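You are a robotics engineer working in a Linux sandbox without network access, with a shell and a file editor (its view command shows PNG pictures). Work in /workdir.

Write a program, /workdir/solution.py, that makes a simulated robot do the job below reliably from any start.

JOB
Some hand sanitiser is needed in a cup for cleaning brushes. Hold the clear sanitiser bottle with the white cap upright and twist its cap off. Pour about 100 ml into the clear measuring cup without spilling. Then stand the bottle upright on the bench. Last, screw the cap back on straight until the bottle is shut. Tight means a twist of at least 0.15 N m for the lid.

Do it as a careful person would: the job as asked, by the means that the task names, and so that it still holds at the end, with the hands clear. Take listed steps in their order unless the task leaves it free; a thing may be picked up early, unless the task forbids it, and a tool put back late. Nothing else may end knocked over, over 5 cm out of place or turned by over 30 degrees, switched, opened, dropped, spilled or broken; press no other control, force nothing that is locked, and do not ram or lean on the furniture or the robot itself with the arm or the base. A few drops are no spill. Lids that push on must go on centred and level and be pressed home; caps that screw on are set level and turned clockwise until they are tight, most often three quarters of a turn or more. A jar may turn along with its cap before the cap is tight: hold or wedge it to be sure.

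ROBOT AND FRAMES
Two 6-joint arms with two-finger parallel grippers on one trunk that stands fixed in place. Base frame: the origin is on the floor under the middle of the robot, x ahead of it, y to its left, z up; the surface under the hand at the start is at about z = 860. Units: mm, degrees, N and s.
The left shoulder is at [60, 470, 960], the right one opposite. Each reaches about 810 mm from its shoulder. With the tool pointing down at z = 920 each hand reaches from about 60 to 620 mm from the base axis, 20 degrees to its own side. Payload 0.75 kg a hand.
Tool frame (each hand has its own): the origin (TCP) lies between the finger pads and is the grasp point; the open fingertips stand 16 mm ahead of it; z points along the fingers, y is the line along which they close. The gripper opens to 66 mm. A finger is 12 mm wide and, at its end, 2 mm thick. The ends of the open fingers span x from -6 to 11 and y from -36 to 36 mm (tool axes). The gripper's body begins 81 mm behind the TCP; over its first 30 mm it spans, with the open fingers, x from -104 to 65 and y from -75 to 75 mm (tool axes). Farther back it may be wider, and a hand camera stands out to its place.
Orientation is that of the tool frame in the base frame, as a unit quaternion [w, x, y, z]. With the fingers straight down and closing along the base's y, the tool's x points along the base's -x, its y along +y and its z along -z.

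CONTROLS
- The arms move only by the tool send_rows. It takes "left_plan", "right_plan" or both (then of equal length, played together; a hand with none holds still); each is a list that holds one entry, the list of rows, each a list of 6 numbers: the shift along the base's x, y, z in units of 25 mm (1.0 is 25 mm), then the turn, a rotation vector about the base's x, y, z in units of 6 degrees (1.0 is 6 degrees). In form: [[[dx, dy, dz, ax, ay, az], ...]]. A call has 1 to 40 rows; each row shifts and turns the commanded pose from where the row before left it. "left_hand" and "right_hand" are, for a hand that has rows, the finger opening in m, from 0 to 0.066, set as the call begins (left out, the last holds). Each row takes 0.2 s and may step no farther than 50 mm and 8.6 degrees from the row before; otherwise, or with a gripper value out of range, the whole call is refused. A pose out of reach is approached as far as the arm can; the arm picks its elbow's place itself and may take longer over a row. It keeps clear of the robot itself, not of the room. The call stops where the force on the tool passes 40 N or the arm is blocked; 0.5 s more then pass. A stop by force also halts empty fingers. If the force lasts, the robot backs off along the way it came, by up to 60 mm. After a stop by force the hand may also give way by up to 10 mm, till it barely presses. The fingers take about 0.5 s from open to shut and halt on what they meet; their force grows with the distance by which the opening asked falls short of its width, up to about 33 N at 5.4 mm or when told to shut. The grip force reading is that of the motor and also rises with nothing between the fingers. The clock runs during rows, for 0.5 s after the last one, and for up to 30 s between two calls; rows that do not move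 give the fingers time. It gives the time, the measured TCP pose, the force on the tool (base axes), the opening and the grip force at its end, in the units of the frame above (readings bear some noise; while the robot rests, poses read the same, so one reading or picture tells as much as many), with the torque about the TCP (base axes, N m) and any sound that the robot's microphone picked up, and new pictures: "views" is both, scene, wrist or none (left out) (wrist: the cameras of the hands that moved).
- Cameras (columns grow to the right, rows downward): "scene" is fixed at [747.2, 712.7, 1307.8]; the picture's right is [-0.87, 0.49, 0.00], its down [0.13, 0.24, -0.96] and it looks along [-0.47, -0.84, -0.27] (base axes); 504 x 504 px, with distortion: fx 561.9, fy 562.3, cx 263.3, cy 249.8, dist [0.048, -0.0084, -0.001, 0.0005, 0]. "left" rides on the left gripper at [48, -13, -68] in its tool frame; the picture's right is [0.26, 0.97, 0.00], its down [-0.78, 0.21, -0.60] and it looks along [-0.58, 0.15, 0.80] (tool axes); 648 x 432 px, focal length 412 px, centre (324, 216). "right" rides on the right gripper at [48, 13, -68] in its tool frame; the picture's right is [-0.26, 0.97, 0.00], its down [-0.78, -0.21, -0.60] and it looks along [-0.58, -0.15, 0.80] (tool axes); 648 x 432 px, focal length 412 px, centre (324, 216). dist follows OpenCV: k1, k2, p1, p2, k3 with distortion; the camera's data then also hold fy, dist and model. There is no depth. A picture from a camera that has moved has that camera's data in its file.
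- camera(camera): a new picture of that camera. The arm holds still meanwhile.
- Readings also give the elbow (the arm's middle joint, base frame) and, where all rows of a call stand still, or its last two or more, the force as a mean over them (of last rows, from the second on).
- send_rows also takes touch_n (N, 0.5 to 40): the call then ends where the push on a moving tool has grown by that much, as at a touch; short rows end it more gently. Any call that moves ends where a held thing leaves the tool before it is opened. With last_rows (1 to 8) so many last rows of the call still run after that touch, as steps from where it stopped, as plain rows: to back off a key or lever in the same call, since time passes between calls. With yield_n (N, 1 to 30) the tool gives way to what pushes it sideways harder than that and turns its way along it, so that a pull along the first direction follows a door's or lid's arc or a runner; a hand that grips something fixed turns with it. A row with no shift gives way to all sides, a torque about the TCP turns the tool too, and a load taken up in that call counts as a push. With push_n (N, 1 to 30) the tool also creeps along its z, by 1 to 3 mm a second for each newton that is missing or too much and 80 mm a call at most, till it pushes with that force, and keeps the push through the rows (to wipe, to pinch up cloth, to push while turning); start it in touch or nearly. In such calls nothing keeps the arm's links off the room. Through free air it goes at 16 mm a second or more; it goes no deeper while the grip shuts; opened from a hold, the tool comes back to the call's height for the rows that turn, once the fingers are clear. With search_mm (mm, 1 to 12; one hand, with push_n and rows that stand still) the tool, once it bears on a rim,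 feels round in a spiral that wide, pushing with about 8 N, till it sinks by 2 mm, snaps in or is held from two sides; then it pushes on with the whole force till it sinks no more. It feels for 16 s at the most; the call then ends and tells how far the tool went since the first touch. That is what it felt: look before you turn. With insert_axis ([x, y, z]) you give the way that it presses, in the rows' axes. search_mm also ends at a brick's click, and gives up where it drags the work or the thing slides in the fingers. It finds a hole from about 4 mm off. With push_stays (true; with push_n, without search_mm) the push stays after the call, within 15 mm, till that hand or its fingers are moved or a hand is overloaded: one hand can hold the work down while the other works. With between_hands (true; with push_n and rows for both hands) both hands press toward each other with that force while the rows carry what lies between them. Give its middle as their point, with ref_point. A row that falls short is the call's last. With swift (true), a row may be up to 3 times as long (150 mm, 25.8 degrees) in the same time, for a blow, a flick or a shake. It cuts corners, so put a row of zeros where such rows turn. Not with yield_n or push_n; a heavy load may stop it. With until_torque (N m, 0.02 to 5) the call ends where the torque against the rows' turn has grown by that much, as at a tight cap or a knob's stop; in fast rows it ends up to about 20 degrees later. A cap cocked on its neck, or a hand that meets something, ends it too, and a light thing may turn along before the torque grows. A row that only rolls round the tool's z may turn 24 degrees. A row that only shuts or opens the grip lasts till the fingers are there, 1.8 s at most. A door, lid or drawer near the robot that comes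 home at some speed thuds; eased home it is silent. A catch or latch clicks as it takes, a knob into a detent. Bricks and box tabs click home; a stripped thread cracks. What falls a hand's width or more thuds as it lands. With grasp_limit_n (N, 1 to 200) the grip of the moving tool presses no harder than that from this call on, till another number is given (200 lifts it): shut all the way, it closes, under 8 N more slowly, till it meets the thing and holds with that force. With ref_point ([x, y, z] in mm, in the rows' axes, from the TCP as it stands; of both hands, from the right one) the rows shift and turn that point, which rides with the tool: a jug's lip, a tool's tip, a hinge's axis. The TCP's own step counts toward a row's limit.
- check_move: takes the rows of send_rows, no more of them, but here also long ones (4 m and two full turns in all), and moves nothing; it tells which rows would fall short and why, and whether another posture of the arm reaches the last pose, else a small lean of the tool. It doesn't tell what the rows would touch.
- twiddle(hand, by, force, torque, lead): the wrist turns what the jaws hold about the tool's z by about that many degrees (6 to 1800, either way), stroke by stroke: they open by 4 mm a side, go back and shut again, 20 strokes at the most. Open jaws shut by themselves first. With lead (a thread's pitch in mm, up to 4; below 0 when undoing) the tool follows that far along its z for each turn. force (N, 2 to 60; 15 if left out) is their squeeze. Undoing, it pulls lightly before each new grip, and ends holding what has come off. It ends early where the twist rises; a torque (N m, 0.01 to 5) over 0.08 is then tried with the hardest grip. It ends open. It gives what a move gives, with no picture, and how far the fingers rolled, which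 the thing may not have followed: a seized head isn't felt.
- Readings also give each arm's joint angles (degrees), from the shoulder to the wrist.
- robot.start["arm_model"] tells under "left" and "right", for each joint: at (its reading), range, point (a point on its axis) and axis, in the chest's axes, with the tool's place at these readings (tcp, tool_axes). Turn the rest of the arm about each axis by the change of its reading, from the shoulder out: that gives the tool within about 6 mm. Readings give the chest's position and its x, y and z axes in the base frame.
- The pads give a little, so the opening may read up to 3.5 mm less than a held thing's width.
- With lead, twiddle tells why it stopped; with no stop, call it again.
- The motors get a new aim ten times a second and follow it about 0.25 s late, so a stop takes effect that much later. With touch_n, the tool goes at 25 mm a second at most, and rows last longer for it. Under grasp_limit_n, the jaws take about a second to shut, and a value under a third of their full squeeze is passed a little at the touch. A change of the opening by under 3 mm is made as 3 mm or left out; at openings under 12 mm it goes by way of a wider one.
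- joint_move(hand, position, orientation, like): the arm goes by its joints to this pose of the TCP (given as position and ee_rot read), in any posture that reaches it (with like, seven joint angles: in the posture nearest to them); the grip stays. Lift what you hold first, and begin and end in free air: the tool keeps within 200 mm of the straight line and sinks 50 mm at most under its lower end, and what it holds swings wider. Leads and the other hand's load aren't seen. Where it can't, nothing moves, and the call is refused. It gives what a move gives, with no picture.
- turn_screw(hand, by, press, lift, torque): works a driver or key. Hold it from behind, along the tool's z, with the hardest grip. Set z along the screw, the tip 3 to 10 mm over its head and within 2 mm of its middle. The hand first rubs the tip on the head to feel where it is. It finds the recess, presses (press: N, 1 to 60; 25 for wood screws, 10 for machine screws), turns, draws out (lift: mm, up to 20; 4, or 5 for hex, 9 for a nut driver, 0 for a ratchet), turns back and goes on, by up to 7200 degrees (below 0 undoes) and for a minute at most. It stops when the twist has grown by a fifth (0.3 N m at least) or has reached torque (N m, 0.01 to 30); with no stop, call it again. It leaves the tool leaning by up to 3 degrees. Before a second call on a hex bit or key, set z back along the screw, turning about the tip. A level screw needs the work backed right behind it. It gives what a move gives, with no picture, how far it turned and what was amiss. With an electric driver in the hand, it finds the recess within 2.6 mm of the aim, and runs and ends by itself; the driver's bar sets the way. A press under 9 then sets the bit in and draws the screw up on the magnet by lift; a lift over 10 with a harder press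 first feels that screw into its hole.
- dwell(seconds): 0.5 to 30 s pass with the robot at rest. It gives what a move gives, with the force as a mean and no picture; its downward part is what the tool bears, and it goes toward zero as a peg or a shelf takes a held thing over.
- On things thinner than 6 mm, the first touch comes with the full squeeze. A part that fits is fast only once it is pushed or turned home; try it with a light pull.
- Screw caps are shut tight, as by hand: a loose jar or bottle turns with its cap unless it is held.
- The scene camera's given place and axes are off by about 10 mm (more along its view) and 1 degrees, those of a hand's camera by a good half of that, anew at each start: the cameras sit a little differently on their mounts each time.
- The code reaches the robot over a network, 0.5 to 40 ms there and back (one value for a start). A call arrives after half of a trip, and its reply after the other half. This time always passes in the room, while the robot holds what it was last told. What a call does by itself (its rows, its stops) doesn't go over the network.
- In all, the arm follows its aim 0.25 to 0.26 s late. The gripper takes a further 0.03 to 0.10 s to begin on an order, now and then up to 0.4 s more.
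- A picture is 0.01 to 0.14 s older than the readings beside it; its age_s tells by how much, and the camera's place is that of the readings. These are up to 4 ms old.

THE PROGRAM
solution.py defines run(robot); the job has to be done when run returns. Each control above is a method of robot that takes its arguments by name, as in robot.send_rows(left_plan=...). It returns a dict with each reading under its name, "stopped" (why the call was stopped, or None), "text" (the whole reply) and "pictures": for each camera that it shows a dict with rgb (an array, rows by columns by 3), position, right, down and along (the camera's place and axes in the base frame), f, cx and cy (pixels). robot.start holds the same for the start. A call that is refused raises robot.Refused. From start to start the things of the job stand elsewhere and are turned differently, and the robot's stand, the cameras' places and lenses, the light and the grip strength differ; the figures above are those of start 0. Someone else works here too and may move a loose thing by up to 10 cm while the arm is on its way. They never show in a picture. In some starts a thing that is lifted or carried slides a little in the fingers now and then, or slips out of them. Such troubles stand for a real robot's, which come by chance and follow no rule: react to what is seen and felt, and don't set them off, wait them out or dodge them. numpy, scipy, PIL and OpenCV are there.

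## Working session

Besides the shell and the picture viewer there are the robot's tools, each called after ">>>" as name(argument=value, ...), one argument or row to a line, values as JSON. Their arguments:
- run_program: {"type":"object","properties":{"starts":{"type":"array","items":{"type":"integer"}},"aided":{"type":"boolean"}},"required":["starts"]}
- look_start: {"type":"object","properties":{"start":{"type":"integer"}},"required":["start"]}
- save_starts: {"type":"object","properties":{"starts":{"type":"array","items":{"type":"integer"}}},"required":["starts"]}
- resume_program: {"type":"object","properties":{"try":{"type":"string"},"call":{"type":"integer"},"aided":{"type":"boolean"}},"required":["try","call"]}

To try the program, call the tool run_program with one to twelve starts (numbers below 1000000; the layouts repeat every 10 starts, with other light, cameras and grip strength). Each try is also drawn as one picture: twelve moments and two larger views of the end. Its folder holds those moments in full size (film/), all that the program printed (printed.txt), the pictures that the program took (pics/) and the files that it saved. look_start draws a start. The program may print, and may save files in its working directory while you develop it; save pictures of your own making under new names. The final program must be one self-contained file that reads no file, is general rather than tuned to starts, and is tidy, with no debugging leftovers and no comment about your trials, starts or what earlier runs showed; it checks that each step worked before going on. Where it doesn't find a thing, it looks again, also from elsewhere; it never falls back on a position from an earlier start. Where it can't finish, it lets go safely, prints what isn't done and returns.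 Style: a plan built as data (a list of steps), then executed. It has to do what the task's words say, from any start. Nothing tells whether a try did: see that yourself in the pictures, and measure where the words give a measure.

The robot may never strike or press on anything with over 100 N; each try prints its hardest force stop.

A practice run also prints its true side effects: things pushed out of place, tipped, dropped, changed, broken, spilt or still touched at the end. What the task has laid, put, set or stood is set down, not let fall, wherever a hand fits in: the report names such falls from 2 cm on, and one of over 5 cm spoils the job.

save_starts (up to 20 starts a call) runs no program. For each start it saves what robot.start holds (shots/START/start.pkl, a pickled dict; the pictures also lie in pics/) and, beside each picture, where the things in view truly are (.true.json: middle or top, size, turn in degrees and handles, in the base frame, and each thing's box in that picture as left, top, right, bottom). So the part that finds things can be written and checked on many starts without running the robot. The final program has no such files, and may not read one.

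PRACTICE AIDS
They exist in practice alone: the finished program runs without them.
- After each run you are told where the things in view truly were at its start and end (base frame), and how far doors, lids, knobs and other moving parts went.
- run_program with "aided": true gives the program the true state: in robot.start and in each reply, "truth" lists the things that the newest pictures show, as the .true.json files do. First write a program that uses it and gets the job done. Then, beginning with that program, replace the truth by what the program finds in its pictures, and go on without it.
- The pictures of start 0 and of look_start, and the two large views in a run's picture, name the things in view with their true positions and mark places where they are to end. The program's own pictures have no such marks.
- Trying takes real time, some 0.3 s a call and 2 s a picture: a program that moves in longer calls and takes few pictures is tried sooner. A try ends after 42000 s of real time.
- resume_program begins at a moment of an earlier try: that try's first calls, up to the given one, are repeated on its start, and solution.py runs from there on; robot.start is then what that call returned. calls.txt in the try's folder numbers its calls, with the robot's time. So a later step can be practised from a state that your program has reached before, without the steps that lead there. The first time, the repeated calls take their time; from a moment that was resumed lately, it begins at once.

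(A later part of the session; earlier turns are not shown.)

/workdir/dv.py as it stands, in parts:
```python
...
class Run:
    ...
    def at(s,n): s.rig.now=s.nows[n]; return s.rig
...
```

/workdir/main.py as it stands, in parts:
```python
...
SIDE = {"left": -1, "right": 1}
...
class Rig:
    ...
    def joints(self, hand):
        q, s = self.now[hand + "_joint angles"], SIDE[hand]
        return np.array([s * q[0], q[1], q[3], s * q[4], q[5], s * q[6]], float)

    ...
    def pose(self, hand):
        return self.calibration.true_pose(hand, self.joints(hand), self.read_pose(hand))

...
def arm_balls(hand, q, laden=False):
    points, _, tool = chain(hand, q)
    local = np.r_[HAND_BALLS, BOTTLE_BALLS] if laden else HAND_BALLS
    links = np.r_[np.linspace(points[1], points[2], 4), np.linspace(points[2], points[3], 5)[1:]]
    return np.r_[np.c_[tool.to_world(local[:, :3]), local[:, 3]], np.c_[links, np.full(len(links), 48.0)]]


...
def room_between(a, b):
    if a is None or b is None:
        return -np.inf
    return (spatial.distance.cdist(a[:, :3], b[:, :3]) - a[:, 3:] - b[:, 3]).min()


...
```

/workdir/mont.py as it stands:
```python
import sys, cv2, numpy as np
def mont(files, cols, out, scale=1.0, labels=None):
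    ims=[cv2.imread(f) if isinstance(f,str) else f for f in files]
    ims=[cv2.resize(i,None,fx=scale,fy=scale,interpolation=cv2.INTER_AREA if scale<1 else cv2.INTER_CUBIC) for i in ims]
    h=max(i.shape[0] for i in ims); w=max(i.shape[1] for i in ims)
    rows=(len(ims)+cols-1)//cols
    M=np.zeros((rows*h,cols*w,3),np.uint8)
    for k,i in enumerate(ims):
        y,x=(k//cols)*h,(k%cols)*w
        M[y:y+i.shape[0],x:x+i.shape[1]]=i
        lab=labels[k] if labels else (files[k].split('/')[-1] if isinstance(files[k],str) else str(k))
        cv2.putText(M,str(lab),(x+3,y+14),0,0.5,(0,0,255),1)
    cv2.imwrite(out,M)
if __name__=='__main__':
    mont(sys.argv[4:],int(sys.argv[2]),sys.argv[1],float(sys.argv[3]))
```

```bash
cd /workdir && for s in 20 21 23 24 25 29 31; do echo == $s; grep -E " lower | STEP |Trying" runs/012_start$s/out.txt | awk '/STEP/{printf "\n%s %s %s:", $1,$4,$5; next} /Trying/{printf " !"; next} {z=$NF; sub(/\]/,"",z); printf " [%s %s h%s l%s F%s]", $5,$6,$8,$10,z}' | grep "\[" | cut -c1-230; done
```

```text
== 20
55 stand the: [17.3 9.3 h3.0 l8.0 F7.6] [8.0 0.1 h2.9 l16.0 F10.3] [8.9 1.0 h2.9 l7.9 F4.6]
89 lay the: [26.0 26.3 h1.1 l-0.3 F9.3] [6.1 -0.1 h1.3 l5.9 F19.8]
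193 stand the: [15.9 8.1 h2.8 l7.8 F8.9] [7.8 -0.0 h2.8 l15.7 F11.2] [8.2 -0.1 h3.3 l8.3 F5.2] [8.3 -0.0 h3.3 l16.7 F9.7] [8.3 0.1 h3.2 l24.9 F12.4]
228 screw the: [17.1 3.7 h8.3 l13.3 F15.8] [12.7 -0.1 h8.5 l26.1 F25.2] !
249 screw the: [16.8 13.6 h-1.8 l3.2 F9.6] [5.0 0.1 h-1.8 l8.2 F11.4]
== 21
33 stand the: [16.0 7.7 h3.4 l8.4 F9.4] [8.4 0.2 h3.2 l16.6 F12.4] [8.2 0.4 h2.8 l24.4 F15.2] [8.5 0.1 h3.4 l8.4 F6.9] [8.4 0.3 h3.1 l16.6 F9.9] [8.1 0.2 h2.9 l24.5 F13.1]
74 lay the: [26.0 23.4 h-0.8 l2.6 F13.9] [5.0 0.1 h-0.9 l7.6 F25.5]
167 stand the: [26.0 17.1 h4.3 l8.9 F9.6] [9.3 0.2 h4.2 l18.1 F11.5] [7.9 0.3 h3.9 l25.7 F13.8] [9.0 0.2 h3.8 l8.8 F7.0] [8.8 0.2 h3.5 l17.3 F8.7] [8.5 0.2 h3.4 l25.7 F12.3]
194 screw the: [17.9 5.4 h7.5 l12.5 F14.2] [12.5 -0.2 h7.7 l25.1 F21.6] !
213 screw the: [18.1 14.9 h-1.7 l3.3 F10.1] [5.0 0.0 h-1.8 l8.2 F13.1]
== 23
33 stand the: [18.0 10.0 h2.9 l7.9 F7.8] [7.9 0.1 h2.8 l15.8 F10.5] [8.0 0.2 h2.8 l7.8 F5.2]
66 lay the: [26.0 24.9 h0.3 l1.1 F8.0] [5.3 3.4 h-3.1 l1.9 F14.0] [5.0 0.8 h-4.0 l6.0 F32.6]
75 pour 100: [8.6 0.1 h3.4 l8.4 F1.9] [8.4 -0.0 h3.4 l16.8 F6.8] [8.4 0.1 h3.3 l25.1 F9.7] !
174 stand the: [25.5 17.4 h3.2 l8.2 F7.7] [8.2 0.2 h3.0 l16.1 F12.2] [10.0 -1.3 h6.3 l11.3 F5.0] [11.3 0.3 h6.1 l22.4 F10.3]
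196 screw the: [17.7 3.9 h8.8 l13.8 F16.2] [12.2 -0.1 h9.0 l26.1 F23.7] !
218 screw the: [20.5 7.1 h8.4 l13.4 F16.1] [12.6 -0.1 h8.5 l26.1 F24.9] !
228 screw the: [17.2 3.3 h8.9 l13.9 F15.9] [12.1 -0.1 h9.0 l26.1 F23.7] !
237 screw the: [16.2 12.7 h-1.4 l3.6 F8.7] [5.0 -0.0 h-1.4 l8.6 F12.3]
== 24
33 stand the: [7.3 0.1 h2.2 l7.2 F8.1]
47 lay the: [26.0 26.0 h4.0 l0.0 F6.7] [9.0 3.9 h0.1 l5.1 F26.1] [5.1 1.1 h-1.0 l9.1 F36.6]
130 stand the: [17.8 9.6 h3.1 l8.1 F9.2] [8.1 0.2 h2.9 l16.1 F11.9] [6.8 1.1 h0.7 l5.7 F4.4]
152 screw the: [17.0 3.1 h8.9 l13.9 F16.5] [12.1 0.2 h8.8 l25.8 F22.8] !
175 screw the: [16.3 2.4 h8.9 l13.9 F15.6] [12.1 -0.0 h8.9 l26.0 F24.0] !
184 screw the: [16.2 1.7 h9.5 l14.5 F17.8] [11.5 -0.2 h9.7 l26.2 F23.7] !
192 screw the: [16.4 12.2 h-0.8 l4.2 F11.8] [5.0 -0.0 h-0.8 l9.2 F13.0]
== 25
33 stand the: [25.3 18.1 h2.2 l7.2 F6.6] [7.2 -0.1 h2.3 l14.5 F10.2] [7.8 0.0 h2.8 l7.8 F7.2]
63 lay the: [26.0 26.2 h1.1 l-0.2 F5.2] [6.1 0.7 h0.5 l5.3 F19.6]
149 stand the: [17.9 11.5 h1.4 l6.4 F7.1] [6.4 0.1 h1.3 l12.8 F11.8] [7.5 0.0 h2.4 l7.4 F8.4]
175 screw the: [15.1 1.8 h8.3 l13.3 F15.0] [12.7 -0.4 h8.7 l26.4 F24.7] !
193 screw the: [15.5 12.2 h-1.7 l3.3 F9.3] [5.0 -0.0 h-1.6 l8.4 F12.1]
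== 29
33 stand the: [14.4 5.2 h4.3 l9.3 F7.9] [9.3 0.3 h3.9 l18.2 F9.9] [7.8 0.4 h3.6 l25.6 F14.4] [9.0 -0.0 h4.0 l9.0 F6.4] [9.0 0.1 h3.9 l17.9 F10.3] [8.1 0.1 h3.8 l25.9 F12.3]
69 lay the: [26.0 28.3 h1.4 l-2.3 F6.3] [6.4 0.8 h0.7 l3.4 F25.7]
153 stand the: [16.9 1.9 h10.1 l15.1 F11.2] [10.9 0.2 h9.8 l25.8 F16.2] !
168 stand the: [9.9 -0.0 h4.9 l9.9 F10.0] [9.9 -0.1 h5.0 l20.0 F12.2] [6.0 0.1 h5.0 l25.9 F15.6]
173 screw the: [17.6 13.1 h-0.5 l4.5 F10.8] [5.0 0.0 h-0.6 l9.4 F13.7]
== 31
33 stand the: [16.8 6.4 h5.3 l10.3 F8.9] [10.3 1.0 h4.3 l19.7 F9.2] [6.3 0.2 h4.1 l25.8 F13.6] [9.6 0.2 h4.4 l9.4 F10.1] [9.4 0.2 h4.3 l18.7 F14.1] [7.3 0.2 h4.1 l25.8 F17.3]
75 lay the: [26.0 26.2 h1.9 l-0.2 F6.6] [6.9 2.5 h-0.6 l4.4 F19.4] [5.0 0.3 h-0.9 l9.1 F30.2]
152 stand the: [23.4 14.0 h4.3 l9.3 F9.9] [9.3 0.2 h4.1 l18.5 F12.4] [7.5 0.1 h4.1 l25.9 F16.4] [9.6 0.0 h4.6 l9.6 F9.1] [9.6 0.2 h4.4 l18.9 F12.8] [7.1 0.2 h4.2 l25.8 F14.9]
179 screw the: [18.6 4.7 h9.0 l14.0 F15.0] [12.0 1.5 h7.4 l10.5 F22.4] [12.4 0.5 h7.0 l22.5 F30.7] !
204 screw the: [19.1 6.0 h8.1 l13.1 F14.7] [12.9 0.6 h7.4 l25.4 F22.6] !
213 screw the: [18.7 5.0 h8.7 l13.7 F14.4] [12.3 -0.2 h8.9 l26.2 F22.7] !
222 screw the: [19.2 15.1 h-1.0 l4.0 F7.6] [5.0 0.0 h-1.0 l9.0 F11.9]
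```

```bash
cd /workdir && grep -E "hands|pour |stop" runs/012_start20/out.txt | cut -c1-330 | head -6; cat > t33.py <<'E'
import sys
from dv import *
R=Run('012_start20')
n=[k for k,(a,b,r) in enumerate(R.L) if r.get('stopped') and 'other arm' in r['stopped']][0]
for k in range(n-3,n+4):
    rig=R.at(k); print(k,R.L[k][0],[ (h[0],rig.pose(h).p,rig.joints(h)) for h in SIDE],'room %.0f'%room_between(arm_balls('left',rig.joints('left'),True),arm_balls('right',rig.joints('right'))))
print(R.L[n][1])
E
python3 t33.py | sed 's/array//g;s/  */ /g' | cut -c1-260
```

```text
36 t48 STEP share the work between the hands
36 t48 hands right [240. 220. 860.] 75.37912601136834
FAULT after share the work between the hands
44 t65 hands left [ 360. -140.  860.] -63.81188930251915
55 t81 STEP stand the bottle where both hands reach it
97 t132 STEP pour 100 ml
100 send_rows [('l', ([ 362.1, -143.3, 963.4]), ([-63.8, 42. , 85.1, 0.1, -39.6, 2.5])), ('r', ([ 64.5, 63.3, 993.1]), ([102.2, 24.4, 77.8, -41.2, 66.8, 77.3]))] room 106
101 camera [('l', ([ 362.1, -143.3, 963.4]), ([-63.8, 42. , 85.1, 0.1, -39.6, 2.5])), ('r', ([ 64.5, 63.3, 993.1]), ([102.2, 24.4, 77.8, -41.2, 66.8, 77.3]))] room 106
102 send_rows [('l', ([ 362.1, -143.3, 963.4]), ([-63.8, 42. , 85.1, 0.1, -39.6, 2.5])), ('r', ([ 63.7, 63.2, 1169.1]), ([102.3, 29.8, 34.5, -37.4, 96.8, 54.1]))] room 131
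103 joint_move [('l', ([ 357.3, -146.4, 963.7]), ([-64.2, 42. , 84.9, 0.5, -39.2, 3. ])), ('r', ([ 361.9, -26.9, 1083. ]), ([ 53.9, 29.5, 44.5, 3.6, 92.3, -27.8]))] room -9
104 send_rows [('l', ([ 359.5, -145.1, 963.7]), ([-64. , 42. , 84.9, 0.6, -39.3, 2.6])), ('r', ([ 362. , -25.9, 1111.9]), ([ 54.5, 31.4, 35.7, 2.3, 97.7, -26.6]))] room 17
105 joint_move [('l', ([ 359.6, -144.9, 963.6]), ([-63.9, 42. , 85. , 0.6, -39.4, 2.5])), ('r', ([ 63.2, 67.3, 1152.3]), ([102. , 31.3, 34.8, -36.8, 97.1, 53.1]))] room 123
106 send_rows [('l', ([ 359.7, -144.7, 963.6]), ([-63.9, 42. , 85. , 0.6, -39.4, 2.5])), ('r', ([ 64.7, 62.9, 987.4]), ([102.1, 24.9, 78. , -40.9, 66.8, 77.2]))] room 106
{'hand': 'right', 'position': [445.8762762921198, -135.83830106115732, 1097.2044785504077], 'orientation': [-0.15394819182620706, 0.8035725587522234, -0.5316233134171447, -0.21896974605004693], 'like': [29.34573764282944, 28.341916726399848, 0.0, 47.6187111707
```

```bash
cd /workdir && ls && wc -l src/*.py && cat src/0_head.py src/e_motion.py
```

```text
__pycache__
bak
build.py
dev_solution.py
devlib.py
dv.py
exp1.py
exp2.py
exp3.py
exp4.py
fake.py
final.py
fing.pkl
fing.py
fitm.py
harness.py
lg.py
lgs.py
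main.py
mont.py
pics
plot.py
runs
sfm.py
shots
solution.py
src
start0
survey_design.py
survey_opt.py
t1.py
t10.py
t11.py
t12.py
t13.py
t14.py
t15.py
t16.py
t17.py
t18.py
t19.py
t2.py
t20.py
t21.py
t22.py
t23.npy
t23.py
t24.py
t25.py
t26.py
t27.py
t28.py
t29.py
t3.py
t30.py
t31.py
t32.py
t33.py
t4.py
t5.py
t6.py
t7.py
t8.py
t9.py
t_cal.py
tr.py
view
   22 src/0_head.py
  143 src/a_geometry.py
  261 src/b_calib.py
  107 src/c_edges.py
  141 src/d_find.py
  166 src/e_motion.py
  267 src/f_plan.py
  521 src/g_steps.py
   52 src/h_run.py
    3 src/z_dev.py
 1683 total
"""Uncap a sanitiser bottle, pour 100 ml into the clear measuring cup, stand it down and cap it.

Lengths are in mm and angles in degrees, in the robot's base frame.
"""
import collections
import itertools
import math

import cv2
import numpy as np
from scipy import linalg, ndimage, sparse, spatial
from scipy.spatial.transform import Rotation

BENCH = 860.0
BOTTLE_RADIUS, BOTTLE_HEIGHT, MOUTH_RADIUS = 28.0, 178.0, 12.0
RING_HEIGHT = 160.7  # of the white ring on the bottle's neck
CAP_RADIUS, CAP_HEIGHT, SHUT_HEIGHT = 14.0, 16.0, 181.0
THREAD_PITCH = 6.0
SEATED = 4.5  # how much higher than shut the cap sits before its thread takes
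CUP_RADIUS, CUP_HEIGHT = 40.0, 95.0
CUP_BORE, CUP_FLARE, CUP_FLOOR = 31.0, 0.075, 2.0  # inner radius at the foot, its growth with height, floor
DOSE = 100.0  # ml
# ---------------------------------------------------------------- moving the arms

DEAD_BAND = np.array([0.3, 1.7, 0.9, 0.1, 0.3, 0.1])  # command that a joint's friction swallows on reversing
SAG = np.array([0.0, -1.0, -0.5, 0.0, 0.0, 0.0])  # how far the command leads a joint, friction aside
STILL = [0.0] * 6


class Trouble(Exception):
    """A step did not work out."""


def between(a, b, shift=25.0, rotation=5.0):
    """Poses on the straight way from a to b, at most so far apart; a itself is left out."""
    step = a.step_to(b)
    n = math.ceil(max(np.linalg.norm(step[:3]) / shift, np.linalg.norm(step[3:]) / rotation, 1e-6))
    return [a.stepped(step * k / n) for k in range(1, n + 1)]


def densify(poses, shift=25.0, rotation=5.0):
    return [p for a, b in zip(poses, poses[1:]) for p in between(a, b, shift, rotation)]


class Rig:
    """The robot, spoken to in true (calibrated) poses."""

    def __init__(self, robot):
        self.robot, self.now = robot, robot.start
        self.calibration = Calibration({hand: self.read_pose(hand).inverse() * self.view_of(hand, self.now).read
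                                        for hand in SIDE})
        self.slack = {hand: np.zeros(6) for hand in SIDE}
        self.aim = {hand: self.read_pose(hand) for hand in SIDE}

    def call(self, control, **arguments):
        try:
            reply = getattr(self.robot, control)(**arguments)
        except self.robot.Refused as refusal:
            raise Trouble("the robot refused: %s" % refusal) from refusal
        if "left_position" in reply:
            self.now = reply
        return reply

    # readings

    def joints(self, hand):
        q, s = self.now[hand + "_joint angles"], SIDE[hand]
        return np.array([s * q[0], q[1], q[3], s * q[4], q[5], s * q[6]], float)

    def read_pose(self, hand):
        w, x, y, z = self.now[hand + "_ee_rot"]
        return Pose(self.now[hand + "_position"], Rotation.from_quat([x, y, z, w]).as_matrix())

    def pose(self, hand):
        return self.calibration.true_pose(hand, self.joints(hand), self.read_pose(hand))

    def gap(self, hand):
        return self.now[hand + "_finger_gap"]

    def view_of(self, hand, reply):
        return View(hand, reply["pictures"][hand], self.joints(hand))

    def look(self, hand):
        """A new calibrated picture from a hand's camera."""
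        view = self.view_of(hand, self.call("camera", camera=hand))
        view.free = self.calibration.free.get(hand, view.free)
        self.calibration.place(view)
        return view

    # moves

    def _motor_angles(self, hand, pose, near):
        q = joints_for(hand, pose.shifted(-self.calibration.lift), near)
        if joint_room(q) < -5:
            raise Trouble("the %s hand cannot reach where it has to go" % hand)
        return q - self.calibration.joint_errors(hand)

    def _rows(self, hand, poses):
        """Rows along the poses, with the dead band added wherever a joint reverses."""
        q = turned_at = joints_for(hand, self.read_pose(hand), self.joints(hand))
        commanded = joints_for(hand, self.aim[hand], q)
        lead, rows = commanded - q - self.slack[hand], []
        for pose in poses:
            q = self._motor_angles(hand, pose, q)
            moves = np.abs(q - turned_at) > 0.08
            self.slack[hand] = np.where(moves, np.sign(q - turned_at) * DEAD_BAND / 2, self.slack[hand])
            turned_at = np.where(moves, q, turned_at)
            for target in between(self.aim[hand], forward(hand, q + lead + self.slack[hand]), 48, 8.4):
                rows.append((self.aim[hand].step_to(target) / [25, 25, 25, 6, 6, 6]).tolist())
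                self.aim[hand] = target
        return rows

    def _forget_aim(self, hand):
        """After a move that did not run to its end, the command lies where the arm is."""
        self.aim[hand], self.slack[hand] = self.read_pose(hand), -SAG

    def follow(self, paths, shift=25.0, rotation=5.0, rest=0, **options):
        """Take hands straight through lists of poses, then rest for so many rows."""
        plans = {hand: self._rows(hand, densify([self.pose(hand)] + list(poses), shift, rotation))
                 for hand, poses in paths.items()}
        n = max(len(rows) for rows in plans.values()) + rest
        for k in range(0, n, 40):
            chunk = {hand + "_plan": [(rows + [STILL] * (n - len(rows)))[k:k + 40]] for hand, rows in plans.items()}
            reply = self.call("send_rows", **chunk, **options)
            if reply["stopped"] or "short by" in reply["text"]:
                for hand in plans:
                    self._forget_aim(hand)
                break
        return reply

    def go(self, hand, *poses, **options):
        """A move through free air."""
        reply = self.follow({hand: poses}, **options)
        if reply["stopped"]:
            raise Trouble("the %s hand was stopped: %s" % (hand, reply["stopped"]))

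    def settle(self, hand, pose, beside=1.0, height=2.0, tilt=0.7, tries=6):
        """Creep onto a pose in free air, as near as so many tries get."""
        for _ in range(tries):
            miss = self.pose(hand).step_to(pose)
            level = abs(miss[2]) < height
            DEBUG('settle', hand, miss)  #D
            if level and math.hypot(*miss[:2]) < beside and np.linalg.norm(miss[3:]) < tilt:
                return
            self.go(hand, pose.shifted(-UP * miss[2] * level), shift=10, rest=1)
        DEBUG('unsettled', hand, self.pose(hand).step_to(pose))  #D

    def swing(self, hand, pose):
        """Go to a pose joint by joint, which may pass a straight wrist."""
        q, s = self._motor_angles(hand, pose, None), SIDE[hand]
        slack = np.sign(q - self.joints(hand)) * DEAD_BAND / 2
        aim = forward(hand, q)
        x, y, z, w = Rotation.from_matrix(aim.R).as_quat().tolist()
        like = np.array([s * q[0], q[1], 0, q[2], s * q[3], q[4], s * q[5]]).tolist()
        reply = self.call("joint_move", hand=hand, position=aim.p.tolist(), orientation=[w, x, y, z], like=like)
        self.aim[hand], self.slack[hand] = aim, slack
        if reply["stopped"]:
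            self._forget_aim(hand)
            raise Trouble("the %s arm was stopped: %s" % (hand, reply["stopped"]))

    def lower(self, hand, floor, keep=0.0):
        """Sink till something, expected at about that height, bears the tool. Returns how far above it that was.

        The command is left keep mm deeper, so that the soft arm goes on pressing lightly.
        """
        height, lag = self.pose(hand).p[2] - floor, 0.0
        while lag < 20 and height > -10:
            step = min(max(height, 0) + 5, 26 - lag)
            self.go(hand, self.pose(hand).shifted(-UP * step), shift=5, rest=1)
            sunk = height + floor - self.pose(hand).p[2]
            height, lag = height - sunk, step - sunk + lag * (sunk < 1.5)
            DEBUG('lower', hand, '%.1f %.1f -> %.1f lag %.1f' % (step, sunk, height, lag), self.now[hand + '_wrist_force'])  #D
            if sunk < 1.5 and height < 3:
                break
        self.aim[hand] = self.aim[hand].shifted(UP * (lag - keep))
        self.call("send_rows", **{hand + "_plan": [[[0.0, 0.0, float(lag - keep) / 25, 0.0, 0.0, 0.0]]]})
        return height

    def screw(self, hand, to, pace, **options):
        """Roll the last joint to an angle, by pace degrees a row, rising or sinking with the cap's thread."""
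        start, by = self.pose(hand), to - self.joints(hand)[5]
        angles = np.linspace(0, by, math.ceil(abs(by) / pace + 1e-6) + 1)[1:]
        poses = [Pose(start.p - UP * THREAD_PITCH * a / 360, start.R @ about_z(a)) for a in angles]
        return self.follow({hand: poses}, rotation=pace + 1, **options)

    def fingers(self, hand, opening):
        self.call("send_rows", **{hand + "_plan": [[STILL] * 3], hand + "_hand": opening / 1000})
        return self.gap(hand)
```

```bash
cd /workdir && cat src/f_plan.py
```

```text
# ---------------------------------------------------------------- choosing hands, headings and places

GRIP_HEIGHT = 103.0  # of the holding hand's TCP over the bottle's foot
CAP_GRIP = 3.0  # of the other hand's TCP over the cap's top
STAND_OFF = 90.0
LOW_CARRY, HIGH_CARRY = 25.0, 135.0  # of the bottle's foot over the bench
CAP_LIFT = 58.0  # from the shut cap to where the neck's ring shows beyond it
WOUND_UP = 160.0  # roll of the tool at either end of a stroke on the cap

# Pitch of the tool and distance of its camera, the best first.
WATCHING = ((68, 270), (60, 300), (68, 340), (56, 380), (50, 450))
SEEKING = ((78, 340), (68, 400), (58, 480))

# Tilt of the bottle, and how far its lip then is before the cup's middle and over the cup's rim.
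POUR_PATH = np.array([[0, 85, 108], [30, 35, 97], [50, 15, 68], [70, 12, 44], [85, 12, 32], [105, 10, 27]], float)

# Balls (x, y, z, radius in the tool's frame) that cover a hand, and the bottle in it.
HAND_BALLS = np.array(
    [[0, s * y, z, r] for s in (-1, 1) for y, z, r in ((35, 8, 9), (40, -18, 14), (50, -48, 20), (53, -78, 22))]
    + [[46, 0, -78, 30]]
    + [[x, y, z, 33] for x in (-72, -20, 33) for y in (-45, 0, 45) for z in (-112, -155)], float)
BOTTLE_BALLS = np.array([[x, 0, 0, BOTTLE_RADIUS] for x in (80, 45, 10, -25)], float)


def arm_balls(hand, q, laden=False):
    points, _, tool = chain(hand, q)
    local = np.r_[HAND_BALLS, BOTTLE_BALLS] if laden else HAND_BALLS
    links = np.r_[np.linspace(points[1], points[2], 4), np.linspace(points[2], points[3], 5)[1:]]
    return np.r_[np.c_[tool.to_world(local[:, :3]), local[:, 3]], np.c_[links, np.full(len(links), 48.0)]]


def way_of(hand, poses):
    """Joint angles along a way of tool poses, or None where the arm cannot follow it smoothly."""
    way = []
    for pose in poses:
        q = joints_for(hand, pose, way[-1] if way else None)
        if joint_room(q) < 6 or q[2] < 28 or abs(q[4]) < 14 or way and np.abs(q - way[-1]).max() > 50:
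            return None
        way.append(q)
    return way


def balls_along(hand, poses, laden=False):
    way = way_of(hand, poses)
    return None if way is None else np.concatenate([arm_balls(hand, q, laden) for q in way])


def room_to_things(balls, things):
    """Least distance from balls to upright cylinders (x, y, radius, top) and to the bench."""
    if balls is None:
        return -np.inf
    things = np.reshape(things, (-1, 4))
    beside = np.linalg.norm(balls[:, None, :2] - things[:, :2], axis=2) - things[:, 2]
    above = balls[:, None, 2] - things[:, 3]
    distance = np.hypot(np.maximum(beside, 0), np.maximum(above, 0)) - balls[:, 3:]
    return distance.min(initial=1e3)


def room_between(a, b):
    if a is None or b is None:
        return -np.inf
    return (spatial.distance.cdist(a[:, :3], b[:, :3]) - a[:, 3:] - b[:, 3]).min()


def cramped(room, enough=40.0):
    """Cost of having only so much room."""
    return np.inf if room < 6 else max(0.0, enough - room) ** 2 / 20


def bottle_at(foot):
    return [foot[0], foot[1], BOTTLE_RADIUS, BENCH + SHUT_HEIGHT]


def cup_at(foot):
    return [foot[0], foot[1], CUP_RADIUS, BENCH + CUP_HEIGHT]


def cap_at(top):
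    return [top[0], top[1], CAP_RADIUS, top[2]]


def radial(hand, point):
    return heading_of(point - SHOULDER[hand])


def holding(foot, heading):
    """The level tool round a standing bottle."""
    return Pose(foot + UP * GRIP_HEIGHT, tool_axes(heading, 0))


def over_cap(hand, top, roll=0.0):
    """The tool straight down on a cap whose top is there."""
    return Pose(top, tool_axes(radial(hand, top), 90, roll)) * Pose([-1, 0, -CAP_GRIP])


def raised(pose, z):
    return pose.shifted(UP * max(0, z - pose.p[2]))


def approach(grip):
    """From above and behind to a standing bottle."""
    behind = grip.shifted(-grip.R[:, 2] * STAND_OFF)
    return [behind.shifted(UP * 160), behind, grip]


def carry(hand, start, end, things):
    """The cheaper of the low and the high way between two poses with the bottle, and its cost."""
    options = []
    for height, extra in ((LOW_CARRY, 0), (HIGH_CARRY, 60)):
        way = [start] + [raised(pose, BENCH + GRIP_HEIGHT + height) for pose in (start, end)] + [end]
        balls = balls_along(hand, [start] + densify(way, 40, 12), laden=True)
        options.append((cramped(room_to_things(balls, things)) + extra + np.linalg.norm(end.p - start.p) / 40, way[1:]))
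    return min(options, key=lambda option: option[0])


def choose_rest(hand, foot, heading, things):
    """The nearest place with room to put the held bottle down."""
    options = best((cramped(room_to_things(balls_along(hand, [holding(spot, heading)], laden=True), things), 20)
                    + np.linalg.norm(spot - foot) / 5, spot) for spot in grid(foot, [80, 80, 0], 20))
    if not options:
        raise Trouble("there is no room to put the bottle down")
    return options[0][1]


def pouring(cup, heading, side, tilt, in_hand=None):
    """The tool's pose that tips the bottle to one side of its heading, with the lip over the cup."""
    in_hand = in_hand or holding(np.zeros(3), 0).inverse()
    forwards = toward(heading + 90 * side)
    before, over = (np.interp(tilt, POUR_PATH[:, 0], POUR_PATH[:, k]) for k in (1, 2))
    tipped = turn(np.cross(UP, forwards) * tilt)
    level = tool_axes(heading, 0)
    R = tipped @ align(level @ in_hand.R[:, 2], UP) @ level
    mouth = cup - forwards * before + UP * (CUP_HEIGHT + over) - tipped @ forwards * MOUTH_RADIUS
    return Pose(mouth - R @ in_hand.to_world(UP * BOTTLE_HEIGHT), R)


def pour_way(cup, heading, side):
    return [pouring(cup, heading, side, tilt) for tilt in range(0, 106, 15)]


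def strain(hand, pose):
    """Cost of a stretched arm or an awkward wrist."""
    q = joints_for(hand, pose)
    return 0.002 * q[3] ** 2 + 0.02 * max(0, 55 - q[2]) ** 2 + 0.05 * max(0, 30 - abs(q[4])) ** 2


def best(options, count=1):
    """The cheapest of (cost, ...) tuples, those that cannot be done left out."""
    return sorted((option for option in options if np.isfinite(option[0])), key=lambda option: option[0])[:count]


def grip_options(hand, foot, things):
    for heading in radial(hand, foot) + np.arange(-48, 49, 8):
        way = approach(holding(foot, heading))
        cost = cramped(room_to_things(balls_along(hand, way[:1] + densify(way, 45)), things))
        if np.isfinite(cost):
            yield cost + strain(hand, way[-1]), heading


def pour_options(hand, cup, things):
    for heading in radial(hand, cup) + np.arange(-48, 49, 8):
        for side in (-1, 1):
            way = pour_way(cup, heading, side)
            cost = cramped(room_to_things(balls_along(hand, way, laden=True), things))
            if np.isfinite(cost):
                yield cost + strain(hand, way[0]) + strain(hand, way[-2]), heading, side


def spot_options(hand, things, spots):
    """Places where this hand can hold the bottle while the other one reaches the cap from above."""
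    for spot in spots:
        top = over_cap(OTHER[hand], spot + UP * SHUT_HEIGHT)
        above = balls_along(OTHER[hand], [top.shifted(UP * (CAP_LIFT + 25)), top])
        cost = cramped(room_to_things(above, things)) + cramped(room_to_things(np.array([[*spot, 40]]), things))
        if np.isfinite(cost):
            for own, heading in best(grip_options(hand, spot, things)):
                yield cost + own + strain(OTHER[hand], top), spot, heading


def choose_hands(bottle, cup, others, spots):
    """Which hand takes the bottle and along what heading, and where and how it holds it for the other."""
    things, plans = [cup_at(cup), *others], []
    for hand in SIDE:
        grips, pours = best(grip_options(hand, bottle, things), 3), best(pour_options(hand, cup, others), 6)
        for spot_cost, spot, heading in best(spot_options(hand, things, [bottle, *spots]), 8) if grips and pours else []:
            held = holding(spot, heading)
            fetch = best((cost + carry(hand, holding(bottle, h), held, things)[0], h) for cost, h in grips)
            pour = best((cost + carry(hand, held, pouring(cup, h, s, 0), things)[0],) for cost, h, s in pours)
            if fetch and pour:
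                plans.append((spot_cost + fetch[0][0] + pour[0][0], hand, fetch[0][1], spot, heading))
    if not best(plans):
        raise Trouble("neither hand has a clear way to the bottle and the cup")
    return best(plans)[0][1:]


def lookouts(hand, camera, target, ranges, things, busy):
    """Poses, at the given (pitch, distance), from which a camera sees the target past the busy other arm."""
    for heading in radial(hand, target) + np.arange(-60, 61, 15):
        for rank, (pitch, distance) in enumerate(ranges):
            R = tool_axes(heading, pitch)
            pose = Pose(target - R @ camera.to_world(UP * distance), R)
            balls = balls_along(hand, [pose.shifted(UP * 50), pose])
            sight = np.c_[np.linspace(pose.to_world(camera.p), target - UP * 20, 10), np.full(10, 20.0)]
            cost = cramped(room_to_things(balls, things)) + cramped(room_between(balls, busy), 60)
            cost += cramped(room_between(sight, busy), 30) + cramped(room_to_things(sight[:6], things), 20)
            if np.isfinite(cost):
                yield cost + strain(hand, pose) + 8 * rank, pose


def choose_pour(hand, camera, start, cup, others):
    """Heading and side to pour from, and the pose from which the other hand, with that camera, watches."""
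    things, options = [cup_at(cup), *others], []
    for cost, heading, side in best(pour_options(hand, cup, others), 10):
        carry_cost, way = carry(hand, start, pouring(cup, heading, side, 0), things)
        if np.isfinite(carry_cost):
            poses = [start] + densify([start, *way], 100, 30) + pour_way(cup, heading, side)[2::2]
            busy = np.concatenate([balls_along(hand, [pose], laden=True) for pose in poses])
            for watch_cost, watch in best(lookouts(OTHER[hand], camera, cup + UP * 45, WATCHING, things, busy)):
                options.append((cost + carry_cost + watch_cost, heading, side, watch))
    if not best(options):
        raise Trouble("there is no clear way to pour into the cup and watch it")
    return best(options)[0][1:]


def cap_ways(hand, top, things, busy):
    """Poses on a cap on the bench whose top is there, with the hand rolled this way or that."""
    for roll in np.linspace(-WOUND_UP, WOUND_UP, 9):
        pose = over_cap(hand, top, roll)
        balls = balls_along(hand, [pose.shifted(UP * z) for z in (230, 150, 100, 50, 0)])
        cost = cramped(room_to_things(balls, things)) + cramped(room_between(balls, busy), 60)
        if np.isfinite(cost):
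            yield cost + strain(hand, pose) + (roll + WOUND_UP) / 20, pose


def choose_cap_place(hand, bottle, cup, spots, things, busy):
    """The pose in which to lay the cap down: near the bottle, and out of its way to the cup."""
    track, options = np.linspace(bottle, cup, 12), []
    for spot in sorted(spots, key=lambda spot: np.linalg.norm(spot - bottle) + np.linalg.norm(spot - SHOULDER[hand])):
        cost = cramped(np.linalg.norm(track - spot, axis=1).min() - 80, 70) + np.linalg.norm(spot - bottle) / 10
        if np.isfinite(cost) and len(options) < 30:
            options += [(cost + own, pose) for own, pose in best(cap_ways(hand, spot + UP * CAP_HEIGHT, things, busy))]
    if not best(options):
        raise Trouble("there is no room to lay the cap down")
    return best(options)[0][1]


def by_joints(hand, start, end, step):
    """Joint angles on the way, at most step apart, as a swing goes; None if it is out of reach."""
    a, b = joints_for(hand, start), joints_for(hand, end)
    if a is None or joint_room(b) < 3:
        return None
    return np.linspace(a, b, math.ceil(np.abs(b - a).max() / step + 1e-6) + 1)


def choose_flight(hand, start, end, things, busy):
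    """The poses, at or above both ends, between which an empty hand can swing clear of everything."""
    options = []
    for heights in grid([BENCH + 240, BENCH + 240, 0], [140, 140, 0], 70)[:, :2]:
        a, b = raised(start, heights[0]), raised(end, heights[1])
        way = by_joints(hand, a, b, 12)
        if way is not None and min(way[0, 2], way[-1, 2]) > 24:
            balls = np.concatenate([arm_balls(hand, q) for q in way])
            room = min(room_to_things(balls, things), room_between(balls, busy), balls[:, 2].min() - BENCH - 40)
            options.append((cramped(room, 70) + (a.p[2] + b.p[2]) / 10, a, b))
    if not best(options):
        raise Trouble("the %s arm has no clear way" % hand)
    return best(options)[0][1:]
```

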